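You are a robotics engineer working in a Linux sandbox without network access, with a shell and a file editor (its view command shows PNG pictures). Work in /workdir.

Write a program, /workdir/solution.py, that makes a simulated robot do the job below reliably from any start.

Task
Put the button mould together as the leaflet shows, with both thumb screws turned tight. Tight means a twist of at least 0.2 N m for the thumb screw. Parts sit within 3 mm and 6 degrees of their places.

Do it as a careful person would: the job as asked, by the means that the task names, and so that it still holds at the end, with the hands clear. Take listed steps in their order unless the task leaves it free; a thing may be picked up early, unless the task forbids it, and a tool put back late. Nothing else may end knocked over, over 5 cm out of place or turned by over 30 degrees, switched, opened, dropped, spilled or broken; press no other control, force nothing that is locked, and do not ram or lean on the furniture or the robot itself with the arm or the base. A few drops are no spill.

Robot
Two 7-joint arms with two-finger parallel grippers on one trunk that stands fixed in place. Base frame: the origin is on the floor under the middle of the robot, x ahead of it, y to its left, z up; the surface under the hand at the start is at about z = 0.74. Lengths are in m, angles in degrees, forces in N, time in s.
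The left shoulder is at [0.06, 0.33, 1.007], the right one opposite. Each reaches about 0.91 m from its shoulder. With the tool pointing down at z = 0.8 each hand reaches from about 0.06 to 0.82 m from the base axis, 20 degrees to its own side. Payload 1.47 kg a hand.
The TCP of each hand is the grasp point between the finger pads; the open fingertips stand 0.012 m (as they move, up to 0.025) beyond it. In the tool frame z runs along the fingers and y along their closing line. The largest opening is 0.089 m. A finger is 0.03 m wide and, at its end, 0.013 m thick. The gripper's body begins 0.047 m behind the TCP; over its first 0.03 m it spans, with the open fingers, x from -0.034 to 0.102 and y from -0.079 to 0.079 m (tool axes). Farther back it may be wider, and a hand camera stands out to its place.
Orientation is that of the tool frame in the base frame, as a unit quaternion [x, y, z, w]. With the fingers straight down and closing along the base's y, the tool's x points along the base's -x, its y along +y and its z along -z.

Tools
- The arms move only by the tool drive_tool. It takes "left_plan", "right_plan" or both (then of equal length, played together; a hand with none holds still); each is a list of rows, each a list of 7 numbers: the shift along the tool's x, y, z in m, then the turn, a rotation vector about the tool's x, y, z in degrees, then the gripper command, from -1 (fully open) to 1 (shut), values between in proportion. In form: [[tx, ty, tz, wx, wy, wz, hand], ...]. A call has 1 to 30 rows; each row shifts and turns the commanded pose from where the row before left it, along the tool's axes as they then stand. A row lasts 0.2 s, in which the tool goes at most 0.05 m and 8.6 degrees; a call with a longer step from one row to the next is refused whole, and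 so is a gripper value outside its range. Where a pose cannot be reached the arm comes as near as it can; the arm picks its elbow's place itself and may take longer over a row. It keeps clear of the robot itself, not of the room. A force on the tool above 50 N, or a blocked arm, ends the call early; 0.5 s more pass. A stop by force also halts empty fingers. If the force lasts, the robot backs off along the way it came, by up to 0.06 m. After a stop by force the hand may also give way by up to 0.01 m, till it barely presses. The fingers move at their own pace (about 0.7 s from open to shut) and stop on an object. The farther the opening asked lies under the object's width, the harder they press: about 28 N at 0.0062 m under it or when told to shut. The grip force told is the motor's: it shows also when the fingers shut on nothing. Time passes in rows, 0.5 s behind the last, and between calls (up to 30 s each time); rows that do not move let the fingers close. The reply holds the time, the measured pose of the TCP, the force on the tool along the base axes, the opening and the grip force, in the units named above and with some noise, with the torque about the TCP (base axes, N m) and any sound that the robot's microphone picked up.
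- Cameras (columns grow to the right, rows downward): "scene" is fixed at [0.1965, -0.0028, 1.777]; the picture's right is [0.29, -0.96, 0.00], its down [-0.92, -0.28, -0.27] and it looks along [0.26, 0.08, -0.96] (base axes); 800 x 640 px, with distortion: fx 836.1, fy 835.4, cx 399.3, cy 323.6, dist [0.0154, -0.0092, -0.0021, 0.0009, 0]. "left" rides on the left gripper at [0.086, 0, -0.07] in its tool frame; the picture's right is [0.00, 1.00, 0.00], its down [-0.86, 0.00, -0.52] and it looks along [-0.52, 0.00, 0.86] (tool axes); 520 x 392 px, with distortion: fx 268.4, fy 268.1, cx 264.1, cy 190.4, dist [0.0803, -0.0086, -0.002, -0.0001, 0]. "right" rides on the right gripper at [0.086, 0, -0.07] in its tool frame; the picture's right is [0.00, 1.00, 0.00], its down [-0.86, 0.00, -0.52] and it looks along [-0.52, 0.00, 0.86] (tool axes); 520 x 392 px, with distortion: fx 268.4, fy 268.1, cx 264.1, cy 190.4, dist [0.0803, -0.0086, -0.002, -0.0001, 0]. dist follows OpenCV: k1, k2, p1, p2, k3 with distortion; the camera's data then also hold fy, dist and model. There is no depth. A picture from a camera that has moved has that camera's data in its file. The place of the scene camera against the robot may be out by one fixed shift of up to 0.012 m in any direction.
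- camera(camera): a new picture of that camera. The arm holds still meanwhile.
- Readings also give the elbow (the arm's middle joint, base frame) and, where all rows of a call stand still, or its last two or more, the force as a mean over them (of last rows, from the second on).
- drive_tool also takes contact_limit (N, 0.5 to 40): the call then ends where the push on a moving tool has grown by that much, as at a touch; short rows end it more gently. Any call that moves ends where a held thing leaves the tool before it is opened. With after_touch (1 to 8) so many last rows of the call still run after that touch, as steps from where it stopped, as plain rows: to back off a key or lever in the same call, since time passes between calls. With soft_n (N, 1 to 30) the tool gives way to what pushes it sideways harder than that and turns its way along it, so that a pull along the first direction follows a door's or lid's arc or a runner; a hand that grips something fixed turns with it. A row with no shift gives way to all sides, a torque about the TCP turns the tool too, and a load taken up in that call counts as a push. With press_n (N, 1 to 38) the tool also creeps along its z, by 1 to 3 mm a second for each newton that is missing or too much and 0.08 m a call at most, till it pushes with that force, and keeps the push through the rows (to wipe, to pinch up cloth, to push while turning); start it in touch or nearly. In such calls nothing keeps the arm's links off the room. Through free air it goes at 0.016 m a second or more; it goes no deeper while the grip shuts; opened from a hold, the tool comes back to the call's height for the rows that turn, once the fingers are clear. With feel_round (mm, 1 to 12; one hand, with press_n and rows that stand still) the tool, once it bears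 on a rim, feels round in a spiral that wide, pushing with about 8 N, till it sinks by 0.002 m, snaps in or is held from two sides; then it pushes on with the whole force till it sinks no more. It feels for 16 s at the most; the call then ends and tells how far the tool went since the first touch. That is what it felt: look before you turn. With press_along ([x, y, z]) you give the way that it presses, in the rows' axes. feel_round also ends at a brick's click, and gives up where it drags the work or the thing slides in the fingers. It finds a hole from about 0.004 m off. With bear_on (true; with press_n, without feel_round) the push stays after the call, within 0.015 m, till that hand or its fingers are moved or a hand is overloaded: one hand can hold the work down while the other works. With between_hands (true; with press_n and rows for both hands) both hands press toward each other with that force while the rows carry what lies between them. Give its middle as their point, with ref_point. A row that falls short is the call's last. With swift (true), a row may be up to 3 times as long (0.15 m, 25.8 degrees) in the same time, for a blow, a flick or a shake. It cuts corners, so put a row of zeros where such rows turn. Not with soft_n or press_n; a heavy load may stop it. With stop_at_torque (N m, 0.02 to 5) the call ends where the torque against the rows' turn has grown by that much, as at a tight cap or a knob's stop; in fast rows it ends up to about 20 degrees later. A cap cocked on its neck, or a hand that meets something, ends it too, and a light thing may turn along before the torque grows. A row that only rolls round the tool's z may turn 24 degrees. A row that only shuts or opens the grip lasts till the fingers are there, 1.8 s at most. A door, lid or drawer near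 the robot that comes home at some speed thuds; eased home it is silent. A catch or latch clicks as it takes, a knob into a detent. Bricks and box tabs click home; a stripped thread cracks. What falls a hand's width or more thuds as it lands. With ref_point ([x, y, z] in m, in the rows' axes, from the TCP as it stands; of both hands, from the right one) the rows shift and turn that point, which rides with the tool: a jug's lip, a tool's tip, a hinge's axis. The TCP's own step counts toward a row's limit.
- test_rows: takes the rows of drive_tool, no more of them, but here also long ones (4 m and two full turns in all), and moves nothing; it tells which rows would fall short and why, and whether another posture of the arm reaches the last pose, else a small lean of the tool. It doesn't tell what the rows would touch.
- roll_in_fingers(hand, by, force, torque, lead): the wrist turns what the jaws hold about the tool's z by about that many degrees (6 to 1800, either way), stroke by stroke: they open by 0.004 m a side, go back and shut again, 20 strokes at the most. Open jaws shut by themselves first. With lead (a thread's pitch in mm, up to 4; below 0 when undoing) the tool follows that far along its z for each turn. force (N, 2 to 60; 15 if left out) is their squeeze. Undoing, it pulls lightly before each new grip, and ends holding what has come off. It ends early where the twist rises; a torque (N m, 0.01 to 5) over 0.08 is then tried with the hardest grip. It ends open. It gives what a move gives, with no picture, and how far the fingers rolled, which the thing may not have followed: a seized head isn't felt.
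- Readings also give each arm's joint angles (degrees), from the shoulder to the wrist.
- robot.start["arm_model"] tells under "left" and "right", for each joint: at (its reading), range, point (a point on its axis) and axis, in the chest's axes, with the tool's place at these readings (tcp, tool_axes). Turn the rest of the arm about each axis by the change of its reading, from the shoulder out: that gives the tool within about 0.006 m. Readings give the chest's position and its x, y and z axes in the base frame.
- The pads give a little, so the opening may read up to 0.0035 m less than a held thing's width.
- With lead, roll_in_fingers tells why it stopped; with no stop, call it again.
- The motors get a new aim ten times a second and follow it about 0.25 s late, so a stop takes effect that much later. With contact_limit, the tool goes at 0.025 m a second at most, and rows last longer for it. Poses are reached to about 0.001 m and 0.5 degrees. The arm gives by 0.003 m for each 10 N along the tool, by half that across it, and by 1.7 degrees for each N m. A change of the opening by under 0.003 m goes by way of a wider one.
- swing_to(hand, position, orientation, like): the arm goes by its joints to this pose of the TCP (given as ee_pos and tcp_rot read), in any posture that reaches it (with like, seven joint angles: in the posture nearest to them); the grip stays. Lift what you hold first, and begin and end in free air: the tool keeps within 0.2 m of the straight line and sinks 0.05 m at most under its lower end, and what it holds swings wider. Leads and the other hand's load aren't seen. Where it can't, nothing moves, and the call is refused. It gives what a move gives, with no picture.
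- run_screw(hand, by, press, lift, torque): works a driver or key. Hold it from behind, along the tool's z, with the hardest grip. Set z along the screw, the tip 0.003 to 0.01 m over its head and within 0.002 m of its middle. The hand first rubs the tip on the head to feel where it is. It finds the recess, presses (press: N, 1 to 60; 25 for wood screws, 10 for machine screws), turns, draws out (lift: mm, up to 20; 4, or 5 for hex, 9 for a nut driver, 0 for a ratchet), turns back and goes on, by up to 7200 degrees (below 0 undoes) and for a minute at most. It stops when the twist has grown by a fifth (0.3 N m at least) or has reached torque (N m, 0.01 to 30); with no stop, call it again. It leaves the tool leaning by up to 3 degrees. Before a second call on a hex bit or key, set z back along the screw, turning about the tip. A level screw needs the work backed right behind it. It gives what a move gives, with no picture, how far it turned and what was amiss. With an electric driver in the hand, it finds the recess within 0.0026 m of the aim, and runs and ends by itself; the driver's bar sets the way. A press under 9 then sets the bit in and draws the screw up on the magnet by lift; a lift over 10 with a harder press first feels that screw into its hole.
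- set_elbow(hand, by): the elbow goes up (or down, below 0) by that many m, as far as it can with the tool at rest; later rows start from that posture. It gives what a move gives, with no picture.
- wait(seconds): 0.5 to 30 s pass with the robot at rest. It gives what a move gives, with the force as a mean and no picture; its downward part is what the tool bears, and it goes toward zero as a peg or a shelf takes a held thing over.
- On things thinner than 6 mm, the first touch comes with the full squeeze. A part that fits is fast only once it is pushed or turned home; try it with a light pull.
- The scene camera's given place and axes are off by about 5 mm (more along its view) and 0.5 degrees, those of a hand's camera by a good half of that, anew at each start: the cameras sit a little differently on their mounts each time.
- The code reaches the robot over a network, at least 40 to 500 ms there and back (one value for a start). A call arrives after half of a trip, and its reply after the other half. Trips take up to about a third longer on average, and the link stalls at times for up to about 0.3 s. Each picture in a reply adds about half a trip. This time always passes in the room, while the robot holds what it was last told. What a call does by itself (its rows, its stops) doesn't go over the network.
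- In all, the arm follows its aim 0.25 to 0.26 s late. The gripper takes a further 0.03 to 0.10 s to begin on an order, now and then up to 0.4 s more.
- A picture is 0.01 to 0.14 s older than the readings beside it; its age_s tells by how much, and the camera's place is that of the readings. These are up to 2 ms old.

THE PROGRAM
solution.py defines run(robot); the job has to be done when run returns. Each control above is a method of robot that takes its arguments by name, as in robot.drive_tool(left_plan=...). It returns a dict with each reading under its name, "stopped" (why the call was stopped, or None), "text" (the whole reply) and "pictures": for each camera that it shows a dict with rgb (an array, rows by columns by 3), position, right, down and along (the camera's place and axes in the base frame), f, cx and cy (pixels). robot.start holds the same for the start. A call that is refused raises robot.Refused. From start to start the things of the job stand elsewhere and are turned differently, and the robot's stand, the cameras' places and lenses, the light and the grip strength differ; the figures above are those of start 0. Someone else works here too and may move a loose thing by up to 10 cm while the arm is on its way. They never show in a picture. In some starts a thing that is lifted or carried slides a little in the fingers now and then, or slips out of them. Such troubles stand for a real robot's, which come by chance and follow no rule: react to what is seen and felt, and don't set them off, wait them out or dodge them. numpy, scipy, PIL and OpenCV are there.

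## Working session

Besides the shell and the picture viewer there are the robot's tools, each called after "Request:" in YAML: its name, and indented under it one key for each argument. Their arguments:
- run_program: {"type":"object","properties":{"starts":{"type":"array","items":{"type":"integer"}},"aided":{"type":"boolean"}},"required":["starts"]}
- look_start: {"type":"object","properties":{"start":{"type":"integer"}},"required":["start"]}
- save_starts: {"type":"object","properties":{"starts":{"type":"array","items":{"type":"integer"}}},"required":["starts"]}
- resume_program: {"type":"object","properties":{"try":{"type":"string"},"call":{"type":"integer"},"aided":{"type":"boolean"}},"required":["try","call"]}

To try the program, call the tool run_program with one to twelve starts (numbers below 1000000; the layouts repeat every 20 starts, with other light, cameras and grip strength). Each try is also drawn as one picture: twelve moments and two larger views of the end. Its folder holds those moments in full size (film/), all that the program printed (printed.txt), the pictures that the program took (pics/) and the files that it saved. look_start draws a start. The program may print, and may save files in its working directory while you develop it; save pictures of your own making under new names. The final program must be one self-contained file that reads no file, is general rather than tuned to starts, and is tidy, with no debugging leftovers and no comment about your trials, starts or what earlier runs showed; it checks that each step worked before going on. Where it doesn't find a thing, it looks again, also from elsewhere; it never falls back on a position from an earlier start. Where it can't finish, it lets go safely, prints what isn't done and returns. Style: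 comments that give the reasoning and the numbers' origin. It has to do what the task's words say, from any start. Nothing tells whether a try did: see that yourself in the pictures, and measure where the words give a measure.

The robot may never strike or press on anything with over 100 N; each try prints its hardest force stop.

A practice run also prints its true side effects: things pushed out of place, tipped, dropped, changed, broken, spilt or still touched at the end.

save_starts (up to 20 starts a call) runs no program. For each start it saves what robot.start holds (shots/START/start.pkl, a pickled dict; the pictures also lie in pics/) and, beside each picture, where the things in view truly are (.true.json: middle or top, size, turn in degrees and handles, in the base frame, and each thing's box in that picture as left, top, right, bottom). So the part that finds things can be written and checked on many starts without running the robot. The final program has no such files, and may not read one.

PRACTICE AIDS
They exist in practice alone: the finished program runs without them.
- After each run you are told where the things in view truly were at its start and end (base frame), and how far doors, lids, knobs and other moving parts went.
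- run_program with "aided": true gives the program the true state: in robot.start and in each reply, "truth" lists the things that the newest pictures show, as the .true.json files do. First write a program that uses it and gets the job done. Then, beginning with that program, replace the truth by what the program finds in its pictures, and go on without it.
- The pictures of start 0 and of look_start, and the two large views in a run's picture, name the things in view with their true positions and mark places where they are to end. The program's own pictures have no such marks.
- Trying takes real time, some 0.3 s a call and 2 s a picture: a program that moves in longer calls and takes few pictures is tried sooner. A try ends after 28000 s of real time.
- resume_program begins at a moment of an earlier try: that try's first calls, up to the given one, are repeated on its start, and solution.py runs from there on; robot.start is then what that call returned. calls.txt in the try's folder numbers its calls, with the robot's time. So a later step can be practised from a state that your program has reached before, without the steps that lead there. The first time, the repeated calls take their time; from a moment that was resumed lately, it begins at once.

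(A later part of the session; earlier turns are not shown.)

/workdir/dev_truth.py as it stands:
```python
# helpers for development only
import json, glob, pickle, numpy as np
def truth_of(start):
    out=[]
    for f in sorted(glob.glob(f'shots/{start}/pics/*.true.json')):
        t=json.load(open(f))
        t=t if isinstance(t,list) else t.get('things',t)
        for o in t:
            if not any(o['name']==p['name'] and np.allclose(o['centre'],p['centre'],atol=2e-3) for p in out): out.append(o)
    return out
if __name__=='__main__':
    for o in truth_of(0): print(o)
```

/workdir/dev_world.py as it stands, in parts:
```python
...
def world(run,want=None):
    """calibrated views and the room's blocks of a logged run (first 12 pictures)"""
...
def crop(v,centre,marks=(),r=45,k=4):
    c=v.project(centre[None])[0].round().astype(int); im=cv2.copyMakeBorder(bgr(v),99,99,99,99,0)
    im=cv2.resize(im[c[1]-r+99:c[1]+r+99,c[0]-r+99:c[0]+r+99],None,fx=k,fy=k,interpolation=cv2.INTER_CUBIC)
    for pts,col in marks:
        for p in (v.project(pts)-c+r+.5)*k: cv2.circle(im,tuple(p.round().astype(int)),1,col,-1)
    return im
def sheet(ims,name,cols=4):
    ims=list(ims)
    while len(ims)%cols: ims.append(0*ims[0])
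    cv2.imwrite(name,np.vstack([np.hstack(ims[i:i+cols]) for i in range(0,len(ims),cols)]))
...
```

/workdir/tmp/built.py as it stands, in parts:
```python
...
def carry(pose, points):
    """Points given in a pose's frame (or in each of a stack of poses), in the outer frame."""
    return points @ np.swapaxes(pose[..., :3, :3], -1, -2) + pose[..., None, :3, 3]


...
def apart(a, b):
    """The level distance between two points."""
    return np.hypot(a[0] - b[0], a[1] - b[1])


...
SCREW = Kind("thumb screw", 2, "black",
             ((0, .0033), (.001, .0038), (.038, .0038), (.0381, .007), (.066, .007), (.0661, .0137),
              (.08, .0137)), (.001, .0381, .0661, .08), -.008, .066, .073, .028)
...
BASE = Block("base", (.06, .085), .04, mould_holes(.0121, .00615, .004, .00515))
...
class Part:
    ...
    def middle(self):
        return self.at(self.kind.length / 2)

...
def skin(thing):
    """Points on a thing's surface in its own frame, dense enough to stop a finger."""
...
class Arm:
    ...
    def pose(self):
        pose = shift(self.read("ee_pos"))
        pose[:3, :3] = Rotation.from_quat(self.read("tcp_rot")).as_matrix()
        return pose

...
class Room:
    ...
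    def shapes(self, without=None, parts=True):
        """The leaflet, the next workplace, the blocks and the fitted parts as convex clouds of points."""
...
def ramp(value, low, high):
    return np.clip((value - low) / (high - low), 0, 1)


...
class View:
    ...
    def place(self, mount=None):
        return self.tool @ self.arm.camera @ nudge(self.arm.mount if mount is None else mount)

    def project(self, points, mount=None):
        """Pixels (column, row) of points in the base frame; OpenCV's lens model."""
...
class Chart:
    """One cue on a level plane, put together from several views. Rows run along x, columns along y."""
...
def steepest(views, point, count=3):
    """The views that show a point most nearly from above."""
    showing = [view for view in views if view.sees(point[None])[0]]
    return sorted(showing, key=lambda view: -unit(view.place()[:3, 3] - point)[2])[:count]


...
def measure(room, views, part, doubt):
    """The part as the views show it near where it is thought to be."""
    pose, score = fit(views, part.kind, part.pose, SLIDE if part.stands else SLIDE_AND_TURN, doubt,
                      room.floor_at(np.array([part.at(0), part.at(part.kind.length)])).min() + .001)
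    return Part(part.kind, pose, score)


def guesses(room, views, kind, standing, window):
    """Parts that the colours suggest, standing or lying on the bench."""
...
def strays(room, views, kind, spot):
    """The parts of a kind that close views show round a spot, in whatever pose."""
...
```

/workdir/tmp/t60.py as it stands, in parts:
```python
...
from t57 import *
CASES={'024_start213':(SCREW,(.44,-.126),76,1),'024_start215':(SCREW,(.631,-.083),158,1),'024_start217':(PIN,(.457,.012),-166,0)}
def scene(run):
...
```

```bash
cd /workdir; grep "NOTE thumb\|NOTE stock\|NOTE stray thumb\|NOTE push\|NOTE plan\|NOTE check thumb" runs/025_start215/trace.txt | head -22 | cut -c1-330
```

```text
NOTE thumb screw (False,) [([681.0, -218.0], 0.86), ([680.0, -215.0], 0.31), ([556.0, -148.0], 0.62), ([558.0, -148.0], 0.35), ([468.0, -271.0], 0.28), ([467.0, -268.0], 0.18), ([460.0, -295.0], 0.31), ([457.0, -298.0], 0.18), ([552.0, -196.0], 0.26), ([555.0, -201.0], 0.22), ([476.0, -242.0], 0.26), ([475.0, -239.0], 0.23), ([6
NOTE stock {'base': [540.0, -10.0], 'stripper plate': [528.0, -285.0], 'pillar rack': [552.0, 298.0], 'pin block': [679.0, 4.0]} [0, 0, 0, 1, 0]
NOTE thumb screw (False,) [([682.0, -218.0], 0.92), ([682.0, -215.0], 0.39), ([556.0, -150.0], 0.82), ([557.0, -148.0], 0.34), ([673.0, -185.0], 0.21), ([674.0, -183.0], 0.24), ([681.0, -244.0], 0.25), ([684.0, -242.0], 0.28), ([459.0, -296.0], 0.24), ([456.0, -295.0], 0.23), ([467.0, -272.0], 0.25), ([467.0, -272.0], 0.26), ([5
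NOTE stock {'base': [540.0, -10.0], 'stripper plate': [528.0, -285.0], 'pillar rack': [552.0, 298.0], 'pin block': [678.0, 5.0]} [0, 0, 0, 0, 0]
NOTE plan thumb screw right [(9, 0.7, 50), (9, 0.5, 36)]
NOTE check thumb screw [ 685.8  -257.66  743.76] [-0.43  0.09  0.  ] 0.96
NOTE check thumb screw [ 685.37 -257.57  743.76] [ 1.51 -1.15  0.  ] 0.72
NOTE thumb screw (False,) [([532.0, -122.0], 0.6), ([534.0, -125.0], 0.4), ([559.0, -121.0], 0.43), ([561.0, -124.0], 0.35), ([511.0, -119.0], 0.39), ([509.0, -118.0], 0.33), ([467.0, -271.0], 0.33), ([467.0, -271.0], 0.25), ([524.0, -153.0], 0.41), ([521.0, -155.0], 0.34), ([459.0, -296.0], 0.28), ([459.0, -299.0], 0.27), ([475
NOTE thumb screw (False,) [([530.0, -119.0], 0.39), ([531.0, -118.0], 0.28), ([557.0, -121.0], 0.38), ([560.0, -120.0], 0.28), ([522.0, -150.0], 0.32), ([521.0, -151.0], 0.28), ([505.0, -117.0], 0.24), ([503.0, -117.0], 0.23), ([585.0, -118.0], 0.21), ([584.0, -117.0], 0.16), ([555.0, -155.0], 0.8), ([554.0, -154.0], 0.32), ([54
NOTE stock {'base': [540.0, -10.0], 'stripper plate': [527.0, -285.0], 'pillar rack': [552.0, 298.0], 'pin block': [679.0, 5.0]} [0, 0, 0, 0, 1]
NOTE thumb screw (False,) [([533.0, -119.0], 0.55), ([535.0, -120.0], 0.38), ([509.0, -117.0], 0.41), ([506.0, -119.0], 0.34), ([557.0, -117.0], 0.42), ([560.0, -119.0], 0.35), ([521.0, -153.0], 0.43), ([524.0, -152.0], 0.28), ([556.0, -154.0], 0.85), ([553.0, -154.0], 0.34), ([458.0, -298.0], 0.25), ([456.0, -296.0], 0.25), ([4
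NOTE thumb screw (False,) [([530.0, -119.0], 0.41), ([531.0, -119.0], 0.27), ([557.0, -121.0], 0.35), ([560.0, -121.0], 0.29), ([523.0, -150.0], 0.32), ([521.0, -151.0], 0.3), ([504.0, -118.0], 0.25), ([502.0, -119.0], 0.27), ([586.0, -119.0], 0.22), ([584.0, -117.0], 0.16), ([555.0, -155.0], 0.8), ([556.0, -155.0], 0.32), ([546
NOTE stock {'base': [540.0, -10.0], 'stripper plate': [528.0, -285.0], 'pillar rack': [552.0, 298.0], 'pin block': [679.0, 5.0]} [0, 0, 0, 0, 1]
NOTE push thumb screw [ 554.84 -154.65  749.68] [-6.89 -5.79  0.  ] 0 [-0.01 -0.01  0.  ]
NOTE thumb screw (False,) [([532.0, -119.0], 0.57), ([534.0, -123.0], 0.36), ([558.0, -120.0], 0.37), ([559.0, -121.0], 0.41), ([523.0, -155.0], 0.35), ([523.0, -155.0], 0.34), ([467.0, -272.0], 0.31), ([466.0, -270.0], 0.17), ([506.0, -121.0], 0.33), ([507.0, -117.0], 0.31), ([547.0, -197.0], 0.3), ([549.0, -199.0], 0.2), ([458
NOTE thumb screw (False,) [([532.0, -119.0], 0.44), ([531.0, -117.0], 0.29), ([557.0, -118.0], 0.36), ([560.0, -119.0], 0.3), ([506.0, -119.0], 0.28), ([507.0, -119.0], 0.27), ([566.0, -201.0], 0.19), ([566.0, -201.0], 0.19), ([584.0, -117.0], 0.22), ([585.0, -116.0], 0.19), ([524.0, -153.0], 0.34), ([523.0, -153.0], 0.25), ([54
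NOTE stock {'base': [540.0, -10.0], 'stripper plate': [528.0, -286.0], 'pillar rack': [552.0, 297.0], 'pin block': [678.0, 3.0]} [0, 0, 0, 0, 2]
NOTE thumb screw (False,) [([533.0, -118.0], 0.55), ([535.0, -120.0], 0.35), ([561.0, -118.0], 0.43), ([558.0, -118.0], 0.35), ([510.0, -116.0], 0.41), ([503.0, -119.0], 0.35), ([521.0, -151.0], 0.41), ([520.0, -150.0], 0.36), ([555.0, -154.0], 0.81), ([556.0, -155.0], 0.32), ([457.0, -298.0], 0.25), ([456.0, -296.0], 0.24), ([5
NOTE thumb screw (False,) [([533.0, -118.0], 0.48), ([531.0, -116.0], 0.29), ([557.0, -118.0], 0.34), ([560.0, -119.0], 0.32), ([507.0, -116.0], 0.31), ([505.0, -118.0], 0.27), ([567.0, -202.0], 0.21), ([567.0, -202.0], 0.2), ([583.0, -115.0], 0.25), ([586.0, -116.0], 0.19), ([523.0, -153.0], 0.31), ([521.0, -153.0], 0.29), ([53
NOTE stock {'base': [540.0, -10.0], 'stripper plate': [528.0, -285.0], 'pillar rack': [552.0, 297.0], 'pin block': [677.0, 4.0]} [0, 0, 0, 0, 1]
NOTE plan locating pin left [(15, 0.5, 32), (46, 0.8, 18)]
NOTE thumb screw (False,) [([532.0, -119.0], 0.59), ([534.0, -119.0], 0.38), ([558.0, -120.0], 0.4), ([559.0, -121.0], 0.39), ([525.0, -152.0], 0.41), ([524.0, -154.0], 0.3), ([509.0, -121.0], 0.34), ([508.0, -118.0], 0.37), ([555.0, -155.0], 0.85), ([560.0, -154.0], 0.44), ([467.0, -272.0], 0.26), ([465.0, -270.0], 0.15), ([549
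```

```bash
cd /workdir; cat > tmp/t64.py <<'EOF'
import sys; sys.path.insert(0,'/workdir')
from dev_world import *
import built as B
c=np.array([.532,-.123,.75]); run='025_start215'
room,V=world(run,lambda n,arm:100<n<135)
close=[v for v in V[12:] if np.linalg.norm(v.tool[:3,3]-c-(0,0,.15))<.05][:3]; far=[v for v in V[12:] if v.tool[2,3]>1.][:6]
print([v.n for v in close],[v.n for v in far])
ims=[]
win=(c[:2]-.08,c[:2]+.08)
for views in (close,far):
    ch=Chart(views,'black',.014,win,.002,room.shapes())
    im=cv2.resize((np.dstack([ch.values]*3)*255).astype(np.uint8)[::-1,::-1],(320,320),interpolation=cv2.INTER_NEAREST); ims.append(im)
    G=guesses(room,views,SCREW,False,win)
    for g in G[:4]:
        print(np.round(g.middle*1000),round(np.degrees(np.arctan2(g.pose[1,2],g.pose[0,2]))),[(np.round(p.middle[:2]*1000).tolist(),round(np.degrees(np.arctan2(p.pose[1,2],p.pose[0,2]))),round(float(p.score),2)) for p in (measure(room,steepest(views,g.middle),g,d) for d in (.004,.008))])
ims.append(ims[0]*0)
ims+=[crop(v,c,[(carry(room.blocks[BASE],skin(BASE)[::3]),(0,255,255))],r=80,k=2) for v in close]
for v in close:
    w=B.copy(v); w.rgb=np.dstack([v.cues['black']*255]*3); ims.append(crop(w,c,r=80,k=2))
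sheet(ims,'tmp/m.png',3)
B.NOTES=True; print([(np.round(p.middle*1000),round(p.score,2)) for p in strays(room,close,SCREW,c[:2])])
EOF
export OMP_NUM_THREADS=1; ulimit -v 3000000; timeout 300 python3 tmp/t64.py
```

```text
[101, 103, 130] [105, 107, 109, 111, 113, 116]
[ 530. -119.  750.] -8 [([533.0, -119.0], -7, 0.48), ([533.0, -119.0], -7, 0.47)]
[ 530. -119.  750.] 172 [([531.0, -117.0], 171, 0.26), ([532.0, -117.0], 166, 0.25)]
[ 558. -119.  750.] -176 [([556.0, -119.0], -174, 0.32), ([556.0, -118.0], -171, 0.33)]
[ 558. -119.  750.] 4 [([559.0, -118.0], 2, 0.28), ([560.0, -118.0], 2, 0.28)]
[ 532. -119.  750.] -8 [([533.0, -119.0], -8, 0.55), ([533.0, -119.0], -8, 0.53)]
[ 532. -119.  750.] 172 [([535.0, -117.0], 168, 0.43), ([535.0, -117.0], 168, 0.43)]
[ 506. -117.  750.] -8 [([508.0, -116.0], -10, 0.39), ([512.0, -117.0], -4, 0.4)]
[ 506. -117.  750.] 172 [([504.0, -119.0], 173, 0.38), ([503.0, -117.0], 168, 0.36)]
[]
```

View /workdir/tmp/m.png

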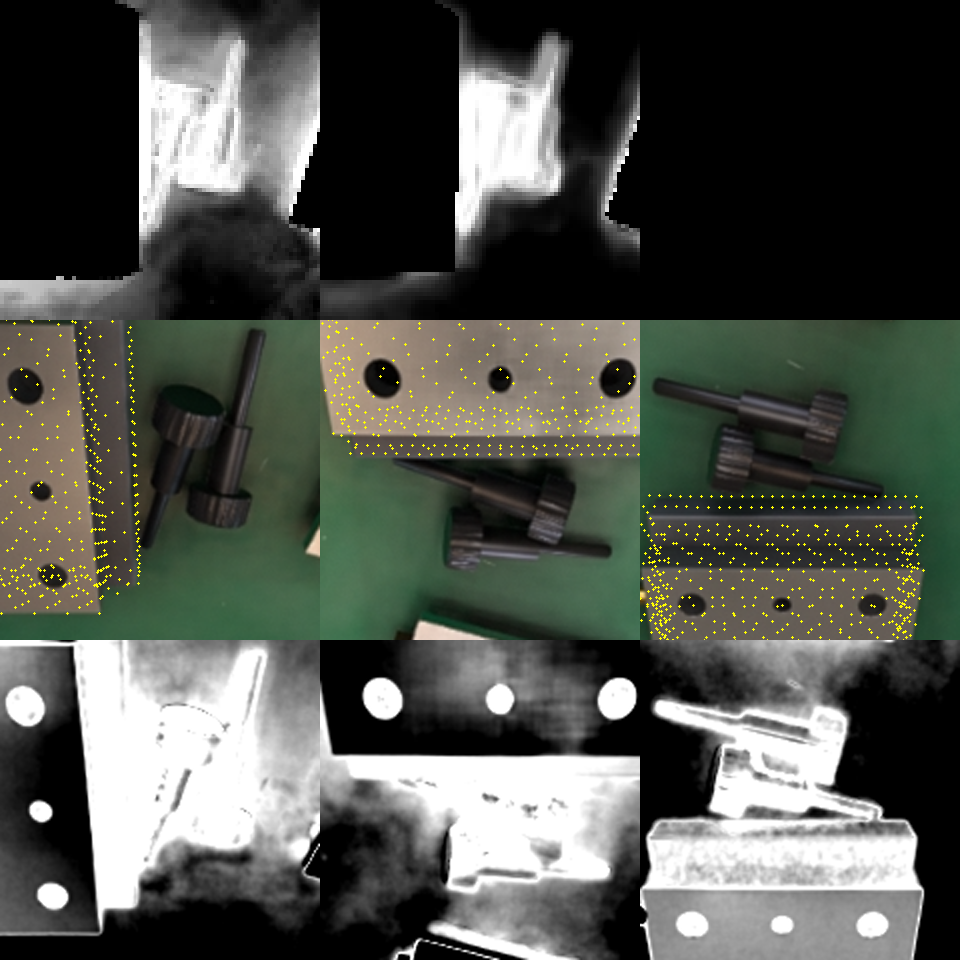

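```bash
cd /workdir; cat > tmp/t65.py <<'EOF'
import sys; sys.path.insert(0,'/workdir')
from dev_world import *
import built as B
out=[]
for run,c,lo,hi in (('025_start215',(.532,-.123,.75),100,135),('024_start213',(.44,-.126,.75),900,930),('024_start215',(.631,-.083,.75),600,620)):
    c=np.array(c); room,V=world(run,lambda n,arm:lo<n<hi)
    close=[v for v in V[12:] if np.linalg.norm(v.tool[:3,3]-c-(0,0,.15))<.06][:3]; far=sorted([v for v in V[12:] if v.tool[2,3]>1.],key=lambda v:apart(v.place()[:3,3],c))[:1]
    for v in close+far:
        red,green,blue=np.moveaxis(np.log(cv2.GaussianBlur(v.rgb,(0,0),.7)+6),-1,0); warm=red-green; cool=blue-green
        mat=(v.clear>0)&(warm<=np.percentile(warm[v.clear>0],15)); bright=green-np.median(green[mat])
        print(run,v.n,'mat warm %.2f cool %.2f green %.0f'%(np.median(warm[mat]),np.median(cool[mat]),np.exp(np.median(green[mat]))-6))
        out.append((v.project(c[None])[0],warm,cool,bright,v.rgb,np.median(warm[mat]),v.cues['black']))
    del room,V
pickle.dump(out,open('tmp/black.pkl','wb'))
rows=[]
for px,warm,cool,bright,rgb,w0,old in out:
    x,y=px.round().astype(int); cut=lambda im:cv2.resize(cv2.copyMakeBorder(im.astype(np.float32),60,60,60,60,0)[y:y+120,x:x+120],(150,150))
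    g=lambda im:np.dstack([cut(im)*255]*3)
    rows.append(np.vstack([cut(rgb)[...,::-1]*1.5,g(old),g(ramp(warm,-.8,.2)),g(ramp(bright,-2,.5))]))
cv2.imwrite('tmp/m.png',np.hstack(rows).clip(0,255).astype(np.uint8))
EOF
export OMP_NUM_THREADS=1; ulimit -v 3000000; timeout 300 python3 tmp/t65.py
```

```text
025_start215 101 mat warm -0.56 cool -0.35 green 89
025_start215 103 mat warm -0.64 cool -0.34 green 110
025_start215 130 mat warm -0.70 cool -0.36 green 92
025_start215 105 mat warm -0.78 cool -0.38 green 71
024_start213 924 mat warm -0.66 cool -0.39 green 106
024_start213 926 mat warm -0.55 cool -0.38 green 121
024_start213 928 mat warm -0.58 cool -0.37 green 116
024_start213 920 mat warm -0.68 cool -0.40 green 106
024_start215 611 mat warm -0.71 cool -0.37 green 84
024_start215 613 mat warm -0.67 cool -0.37 green 76
024_start215 615 mat warm -0.58 cool -0.33 green 98
024_start215 619 mat warm -0.78 cool -0.37 green 85
```

View /workdir/tmp/m.png

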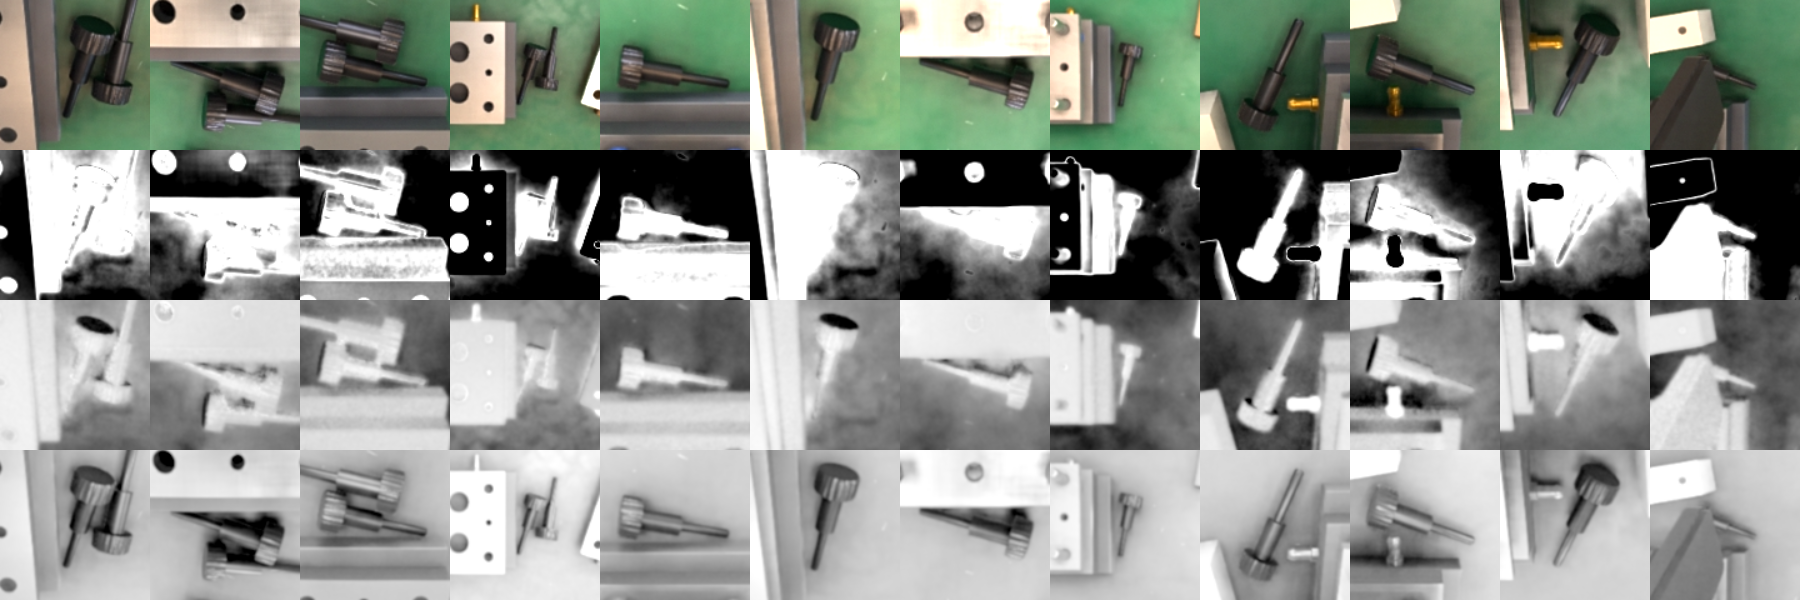

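```bash
cd /workdir; ls; ls tmp | head -100; wc -l src/*.py solution.py; cmp solution.py tmp/solution_v1.py && echo same
```

```text
build.py
dev_drops.py
dev_log.py
dev_truth.py
dev_world.py
fake.py
geo0.py
geo1.py
geo2.py
harness.py
kin0.py
kin1.py
mont.py
pics
probe_work.py
runs
shots
solution.py
src
start0
tmp
a.png
black.pkl
built.py
calls.py
corr.npy
drift.pkl
dropdata.py
e1.py
e2.py
e3.py
e4.py
e5.py
e6.py
e7.py
e8.py
ed.py
end119.png
f0.pkl
f1.pkl
inject.py
inject2.py
inject3.py
inject5.py
leaf.png
log.pkl
m.png
m2.png
mk.py
mkbench.py
mkheld.py
mon.py
mounts0.pkl
o.txt
o0.txt
o1.txt
p0.txt
p1.txt
pa0.txt
pa1.txt
pick1.py
pics.py
plan_all.py
platedata.py
probe8.py
probe_drag.py
probe_push.py
probe_survey.py
sc0.png
sc1.png
sc2.png
sc3.png
sc4.png
solution_v1.py
sp117.png
src_before_strays
src_v1b
src_v1c
stray.py
t1.py
t10.py
t11.py
t12.py
t13.py
t2.py
t20.py
t21.py
t22.py
t23.py
t24.py
t25.py
t26.py
t27.py
t28.py
t3.py
t30.py
t31.py
t32.py
t33.py
t34.py
t35.py
t36.py
t37.py
t38.py
t39.py
t4.py
t40.py
t41.py
t42.py
t43.py
t44.py
t45.py
t46.py
t47.py
t48.py
t49.py
t5.py
t50.py
t51.py
t52.py
t53.py
    83 src/a_base.py
   153 src/b_things.py
   184 src/c_arm.py
   221 src/d_room.py
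   138 src/e_plan.py
   327 src/f_view.py
    90 src/g_find.py
   211 src/h_stray.py
    87 src/i_hands.py
    94 src/j_survey.py
   378 src/k_job.py
  1829 solution.py
  3795 total
same
```

```bash
cd /workdir; cat src/a_base.py src/b_things.py src/c_arm.py
```

```text
"""Assembles the button mould in the leaflet's order.

The base is fixed to the bench (step 1). Into it go the four cores (2), the locating pin (3) and
the four pillars (4); the springs go over the pillars (5), the stripper plate over all (6), and
the two thumb screws are turned tight (7).

Both hand cameras are first calibrated on the base's holes. Every part is then found in pictures,
gripped in a way that suits both its place and its seat, felt into the seat and checked there.
Lengths are in m, forces in N; poses are 4 x 4 matrices in the robot's base frame.
"""
import re
from copy import copy
from dataclasses import dataclass, field, replace
from itertools import product

import cv2
import numpy as np
from scipy.ndimage import binary_erosion, gaussian_filter, gaussian_filter1d
from scipy.optimize import least_squares
from scipy.spatial import cKDTree
from scipy.spatial.transform import Rotation

X, Y, Z = np.eye(3)
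NOTHING = np.zeros((0, 3))      # an empty cloud of points
BENCH = 0.74                    # the bench top, from the robot's data
SAFE = BENCH + 0.125            # what travels stays above this; the finished mould is 0.12 high


class Trouble(Exception):
    """A step did not work out; the text says what was seen or felt."""


# ---------------------------------------------------------------- poses

def unit(v):
    return v / np.linalg.norm(v, axis=-1, keepdims=True)


def shift(v):
    pose = np.eye(4)
    pose[:3, 3] = v
    return pose


def turn(axis, degrees):
    pose = np.eye(4)
    pose[:3, :3] = Rotation.from_rotvec(np.radians(degrees) * axis).as_matrix()
    return pose


def nudge(six):
    """The pose given by a shift and a rotation vector in radians."""
    pose = shift(six[:3])
    pose[:3, :3] = Rotation.from_rotvec(six[3:]).as_matrix()
    return pose


def carry(pose, points):
    """Points given in a pose's frame (or in each of a stack of poses), in the outer frame."""
    return points @ np.swapaxes(pose[..., :3, :3], -1, -2) + pose[..., None, :3, 3]


def along(foot, axis):
    """The pose of a round thing: z is its axis, and y lies level."""
    level = np.cross(Z, axis)
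    level = unit(level) if np.linalg.norm(level) > 1e-6 else Y
    pose = shift(foot)
    pose[:3, :3] = np.column_stack([np.cross(level, axis), level, axis])
    return pose


def lean_of(pose):
    """Degrees between a pose's z and the vertical."""
    return np.degrees(np.arccos(np.clip(pose[2, 2], -1, 1)))


def apart(a, b):
    """The level distance between two points."""
    return np.hypot(a[0] - b[0], a[1] - b[1])


inverse = np.linalg.inv
DOWN = turn(Y, 180)             # fingers straight down, closing along y


# ---------------------------------------------------------------- the things
# Sizes were measured in calibrated close-up pictures.

@dataclass(frozen=True)
class Kind:
    """A round part. Heights count along its axis from the end that goes in first."""
    name: str
    count: int
    cue: str                    # its colour, see View.colour_cues
    profile: tuple              # (height, radius) from foot to top
    rims: tuple                 # the heights of the rims that show in its outline, its top face last
    seat: float                 # the height of its foot over the base's face when it is home
    tips: float                 # how far down the fingertips come when it stands
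    pinch: float = field(compare=False)     # where it is pinched when it lies
    width: float = field(compare=False)     # its diameter where it is gripped

    @property
    def length(self):
        return self.profile[-1][0]

    @property
    def face(self):
        return self.rims[-1]

    def radius(self, height):
        return np.interp(height, *np.transpose(self.profile))

    def grips(self):
        """The same kind of part with each grip that it offers when it lies, the usual one first."""
        yield self
        for height in SPARE_PINCHES[self]:      # the 30 mm wide pads close on the widest ring
            yield replace(self, pinch=height, width=2 * self.radius(height + np.linspace(-.015, .015)).max())
        yield replace(self, pinch=self.length / 2, width=self.length)       # end to end


CORE = Kind("core", 4, "copper",
            ((0, .0113), (.0007, .012), (.02, .012), (.0201, .0135), (.053, .0135), (.062, .0115),
             (.0621, .002), (.067, .002)), (.0007, .0201, .053, .062), -.02, .029, .038, .027)
PIN = Kind("locating pin", 1, "copper", ((0, .0044), (.0007, .005), (.059, .005), (.062, .0035)),
           (.0007, .059, .062), -.02, .046, .048, .01)
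PILLAR = Kind("pillar", 4, "pale", ((0, .0054), (.0007, .006), (.069, .006), (.076, .0037)),
              (.0007, .069, .076), -.02, .04, .052, .012)
SPRING = Kind("spring", 4, "blue",
              ((0, .0075), (.001, .0095), (.0025, .0104), (.0195, .0104), (.021, .0095), (.022, .0075)),
              (.0025, .0195), 0., .006, .011, .021)
SCREW = Kind("thumb screw", 2, "black",
             ((0, .0033), (.001, .0038), (.038, .0038), (.0381, .007), (.066, .007), (.0661, .0137),
              (.08, .0137)), (.001, .0381, .0661, .08), -.008, .066, .073, .028)
KINDS = (CORE, PIN, PILLAR, SPRING, SCREW)
# Where there is no room at its usual pinch, a lying part is first moved by another place.
SPARE_PINCHES = {CORE: (.055, .004), PIN: (.022, .061, .001), PILLAR: (.026, .074, .001), SPRING: (.002, .02),
                 SCREW: (.047, .015)}
GROOVES = (.0585, .0635)        # the heights of the two dark rings near a pillar's top
PITCH = .00125                  # of an M8 thread
THREAD_ENTRY = -.001            # the height of a screw's foot when it is stood in its hole


@dataclass(frozen=True, eq=False)
class Block:
    """A flat thing with holes. Its pose is the middle of its top face, y along its length."""
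    name: str
    half: tuple                 # half its width and length
    top: float                  # the face's height over the bench
    holes: tuple                # (x, y, radius)
    width: float = 0.           # the thickness of its lifting eye


CORE_HOLES = tuple(product((-.024, .024), (-.031, .031)))
PILLAR_HOLES = tuple(product((-.04, .04), (-.066, .066)))
SCREW_HOLES = ((0, -.066), (0, .066))
PIN_HOLES = ((-.044, 0),)
SEATS = {CORE: CORE_HOLES, PIN: PIN_HOLES, PILLAR: PILLAR_HOLES, SPRING: PILLAR_HOLES,
         SCREW: SCREW_HOLES}
RACK_PLACES = tuple((-.028, .047 * k) for k in (-1.5, -.5, .5, 1.5))


def mould_holes(*radii):
    groups = (CORE_HOLES, PILLAR_HOLES, SCREW_HOLES, PIN_HOLES)
    return tuple((x, y, radius) for group, radius in zip(groups, radii) for x, y in group)


BASE = Block("base", (.06, .085), .04, mould_holes(.0121, .00615, .004, .00515))
PLATE = Block("stripper plate", (.056, .082), .022, mould_holes(.014, .0065, .00455, .00575), .008)
RACK = Block("pillar rack", (.052, .095), .018, tuple((.028, y, .0125) for _, y in RACK_PLACES))
STAND = Block("pin block", (.02, .07), .04, ((0, -.05, .005), (0, .05, .005)))
EYE_TOP = .037                  # the lifting eye's top over the plate's face
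PLATE_THICKNESS = .008
PLATE_SEAT = SPRING.length + PLATE_THICKNESS    # the plate's face over the base's, when home
LEAFLET_HALF, LEAFLET_HEIGHT, LEAFLET_LEAN = .215, .28, 28  # it leans back by that many degrees


@dataclass(eq=False)
class Part:
    kind: Kind
    pose: np.ndarray            # at its foot, z along its axis
    score: float = 1.           # how well the picture agreed with it

    def at(self, height):
        return self.pose[:3, 3] + height * self.pose[:3, 2]

    @property
    def middle(self):
        return self.at(self.kind.length / 2)

    @property
    def reversed(self):
        """Its pose if it lay the other way round."""
        return along(self.at(self.kind.length), -self.pose[:3, 2])

    @property
    def stands(self):
        return lean_of(self.pose) < 25


def rings(kind, count, step=None):
    """Rings of points round a part, as an array of heights by angles by 3."""
    heights = np.array(kind.profile)[:, 0]
    if step:
        heights = np.union1d(heights, np.arange(0, kind.length, step))
    angles = np.linspace(0, 2 * np.pi, count, endpoint=False)
    circle = np.column_stack([np.cos(angles), np.sin(angles), 0 * angles])
    return kind.radius(heights)[:, None, None] * circle + heights[:, None, None] * Z


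def box_points(low, high, step):
    """Points on the top and the sides of a box."""
    ticks = [np.linspace(a, b, int((b - a) / step) + 2) for a, b in zip(low, high)]
    grid = np.stack(np.meshgrid(*ticks), -1).reshape(-1, 3)
    return grid[(np.isclose(grid[:, :2], low[:2]) | np.isclose(grid[:, :2], high[:2])).any(1)
                | np.isclose(grid[:, 2], high[2])]


# The H-shaped rest on which the plate comes, in the plate's frame.
REST = np.vstack([box_points((-x, y0, -PLATE.top), (x, y1, -PLATE_THICKNESS), .005)
                  for x, y0, y1 in ((.066, -.056, -.046), (.066, .046, .056), (.005, -.046, .046))])
EYE = box_points((-.014, -.004, 0), (.014, .004, EYE_TOP), .005)


def skin(thing):
    """Points on a thing's surface in its own frame, dense enough to stop a finger."""
    if isinstance(thing, Kind):
        return np.vstack([rings(thing, 16, .004).reshape(-1, 3), thing.length * Z])
    x, y = thing.half
    points = box_points((-x, -y, -thing.top), (x, y, 0), .005)
    if thing is BASE:           # its wider foot and the hose nipples at the back
        return np.vstack([points, box_points((-x - .003, -y - .016, -.04), (x + .003, y + .016, -.02), .005),
                          *(box_points((x, side - .005, -.03), (x + .027, side + .005, -.008), .005)
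                            for side in (-.05, .05))])
    if thing is PLATE:
        return np.vstack([points, EYE])
    return points


# ---------------------------------------------------------------- the arms

WIDEST = 0.089                  # the largest opening
PAD = 0.015                     # half a finger's width


def tip_of(opening):
    """How far the fingertips stand beyond the TCP: they swing on 55 mm links (12 to 25 mm)."""
    return np.sqrt(.055 ** 2 - (opening / 2 - .009) ** 2) - .03


def hand_boxes(narrow, wide):
    """Boxes (low corner, high corner) in the tool frame that hold the hand at these openings."""
    tip, inner, outer = max(tip_of(narrow), tip_of(wide)), narrow / 2, wide / 2
    boxes = [((-.034, -.05, -.15), (.034, .05, -.047)),             # body
             ((.034, -.016, -.115), (.115, .016, -.06))]            # camera and its stalk
    for thick, start, end in ((.007, .012, 0), (.013, .052, .012), (.035, .11, .052)):
        boxes.append(((-PAD, inner, tip - start), (PAD, outer + thick, tip - end)))
        boxes.append(((-PAD, -outer - thick, tip - start), (PAD, -inner, tip - end)))
    return np.array(boxes)


def corners_of(boxes):
    return np.array([corner for box in boxes for corner in product(*box.T)])


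class Arm:
    """One arm: its model, its latest readings and its simple moves."""

    # Joint 3 is held at each of these while the rest is solved; that spans the elbow's freedom.
    ELBOW_TURNS = np.radians([-90, -60, -40, -25, -12, 0, 12, 25, 40, 60, 90])

    # Each joint keeps 8 degrees off its stops and within these bounds. A stretched elbow jerks; and
    # for an arm folded onto itself, swing_to picks another posture and with it an unchecked way.
    HABITS = np.array([(-180, -80, -180, 45, -120, -35, -180), (180, 90, 180, 169, 120, 125, 180)])

    def __init__(self, robot, readings, side):
        self.robot, self.readings, self.side = robot, readings, side
        self.outward = 1 if side == "left" else -1          # the arms mirror each other
        model = robot.start["arm_model"][side]
        chest = shift(robot.start["chest position"])
        chest[:3, :3] = np.transpose(robot.start["chest axes"])
        self.zero = np.radians(model["at"])
        self.limits = np.radians(np.clip(np.add(model["range"], (8, -8)), *self.HABITS[..., None]))
        self.points = carry(chest, np.array(model["point"]))
        self.axes = unit(np.array(model["axis"]) @ chest[:3, :3].T)
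        tool = shift(model["tcp"])
        tool[:3, :3] = Rotation.from_matrix(np.transpose(model["tool_axes"])).as_matrix()
        self.tool = chest @ tool
        picture = robot.start["pictures"][side]
        camera = shift(picture["position"])
        camera[:3, :3] = Rotation.from_matrix(
            np.transpose([picture[axis] for axis in ("right", "down", "along")])).as_matrix()
        self.camera = inverse(self.pose) @ camera       # its given place in the tool frame
        self.mount = np.zeros(6)        # where it truly sits against that
        self.aim = WIDEST               # the opening asked for
        self.resting = self.joints      # the posture in which it waits while the other arm works
        self.load = NOTHING             # the outline of what it holds, in the tool frame
        self.tried = []                 # the postures from which it has reached down in this step

    # -- readings

    def read(self, name):
        return np.array(self.readings[f"{self.side}_{name}"], float)

    @property
    def pose(self):
        pose = shift(self.read("ee_pos"))
        pose[:3, :3] = Rotation.from_quat(self.read("tcp_rot")).as_matrix()
        return pose

    @property
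    def joints(self):
        return np.radians(self.read("joint angles"))

    @property
    def opening(self):
        return float(self.read("opening"))

    # -- model; each takes a stack of postures

    def forward(self, joints):
        """The tool's poses, and a point on each joint's axis with its direction."""
        spin, slide = np.tile(np.eye(3), (len(joints), 1, 1)), np.zeros((len(joints), 3))
        points, axes = [], []
        for point, axis, angle in zip(self.points, self.axes, (joints - self.zero).T):
            points.append(spin @ point + slide)
            axes.append(spin @ axis)
            spin = spin @ Rotation.from_rotvec(angle[:, None] * axis).as_matrix()
            slide = points[-1] - spin @ point
        moved = np.tile(np.eye(4), (len(joints), 1, 1))
        moved[:, :3, :3], moved[:, :3, 3] = spin, slide
        return moved @ self.tool, np.stack(points, 1), np.stack(axes, 1)

    def follow(self, joints, goals, rounds, free=np.ones(7)):
        """Least joint steps toward the goals, as drive_tool takes them; and which got there."""
        for _ in range(rounds):
            poses, points, axes = self.forward(joints)
            twist = Rotation.from_matrix(goals[:, :3, :3] @ np.swapaxes(poses[:, :3, :3], 1, 2))
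            error = np.hstack([goals[:, :3, 3] - poses[:, :3, 3], twist.as_rotvec()])
            effect = np.dstack([np.cross(axes, poses[:, None, :3, 3] - points), axes]) * free[:, None]
            square = np.swapaxes(effect, 1, 2) @ effect + 1e-5 * np.eye(6)
            step = (effect @ np.linalg.solve(square, error[..., None]))[..., 0]
            joints = joints + step / np.maximum(1, abs(step).max(1, keepdims=True) / .4)
        return joints, abs(error).max(1) < 5e-4

    def postures(self, goals):
        """For each goal one posture per elbow turn, as one stack; and which reach their goal."""
        goals = np.repeat(goals, len(self.ELBOW_TURNS), 0)
        wrist = goals[:, :3, 3] - .25 * goals[:, :3, 2] - self.points[0]
        joints = np.tile(np.radians([0., 0, 0, 120, 0, 60, 0]), (len(goals), 1))
        joints[:, 2] = np.resize(self.ELBOW_TURNS, len(goals))
        joints[:, 0] = -self.outward * np.arctan2(wrist[:, 1], wrist[:, 0]) - joints[:, 2]
        poses, _, axes = self.forward(joints)
        joints[:, 6] = np.arctan2((np.cross(poses[:, :3, 1], goals[:, :3, 1]) * axes[:, 6]).sum(1),
                                  (poses[:, :3, 1] * goals[:, :3, 1]).sum(1))
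        joints, reached = self.follow(joints, goals, 14, np.array([1., 1, 0, 1, 1, 1, 1]))
        return (joints + np.pi) % (2 * np.pi) - np.pi, reached

    def within_limits(self, joints):
        return ((joints > self.limits[:, 0]) & (joints < self.limits[:, 1])).all(1)

    def balls(self, joints):
        """Balls that cover the arm from the elbow to the gripper's body: centres and radii.

        Their places were fitted to the arm's outline in pictures. The elbow's housing and the
        forearm's bow both stand out to the arm's own side.
        """
        poses, points, axes = self.forward(joints)
        elbow, wrist = points[:, 3], points[:, 5]
        hinge, bow = self.outward * axes[:, 3], self.outward * axes[:, 5]
        back = axes[:, 4] * np.sign(((elbow - wrist) * axes[:, 4]).sum(1, keepdims=True))
        balls = [(elbow, .05), (elbow + .07 * hinge, .05), (wrist + .3 * back + .045 * hinge, .052),
                 (wrist + .24 * back, .05), (wrist + .18 * back, .048),
                 (wrist + .13 * back + .03 * bow, .04), (wrist + .07 * back + .065 * bow, .036),
                 (wrist + .06 * bow, .046), (wrist, .046), (wrist - .04 * bow, .046)]
        balls += [(poses[:, :3, 3] - k * poses[:, :3, 2], .046) for k in (.28, .24, .2, .16)]
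        return np.stack([centre for centre, _ in balls], 1), np.array([r for _, r in balls])

    # -- moves

    def call(self, control, **arguments):
        reply = getattr(self.robot, control)(**arguments)
        self.readings.update({name: value for name, value in reply.items()
                              if name.startswith(("left_", "right_"))})
        return reply

    def drive(self, steps, **options):
        rows = [[*map(float, step), 1 - 2 * self.aim / WIDEST] for step in steps]
        return self.call("drive_tool", **{f"{self.side}_plan": rows}, **options)

    def line(self, goal, pace=.03, **options):
        """A straight move, `pace` per row. Only a touch asked for may end it; tells whether one did."""
        start = self.pose
        way = goal[:3, 3] - start[:3, 3]
        twist = Rotation.from_matrix(start[:3, :3].T @ goal[:3, :3]).as_rotvec(degrees=True)
        if np.linalg.norm(twist) < .25:     # the readings' last digit is 0.11 degrees
            twist = 0 * twist
        count = int(min(30, max(np.linalg.norm(way) / pace, np.linalg.norm(twist) / 8) + 1))
        spins = start[:3, :3] @ Rotation.from_rotvec(
            np.outer(np.arange(count) / count, twist), degrees=True).as_matrix()
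        stopped = self.drive([[*(way @ spin / count), *(twist / count)] for spin in spins],
                             **options)["stopped"]
        if stopped and "contact_limit" not in options:
            raise Trouble(stopped)
        return bool(stopped)

    def rise(self, height, pace=.03, **options):
        return self.line(shift(height * Z) @ self.pose, pace, **options)

    def fingers(self, opening):
        self.aim = opening
        self.drive([np.zeros(6)])

    def holds(self, thing):
        """The pads give, so the opening may read 3.5 mm less than a held thing's width."""
        return abs(self.opening - thing.width) < .004

    def swing(self, joints, goal):
        return self.call("swing_to", hand=self.side, position=goal[:3, 3].tolist(),
                         orientation=Rotation.from_matrix(goal[:3, :3]).as_quat().tolist(),
                         like=np.degrees(joints).tolist())["stopped"]
```

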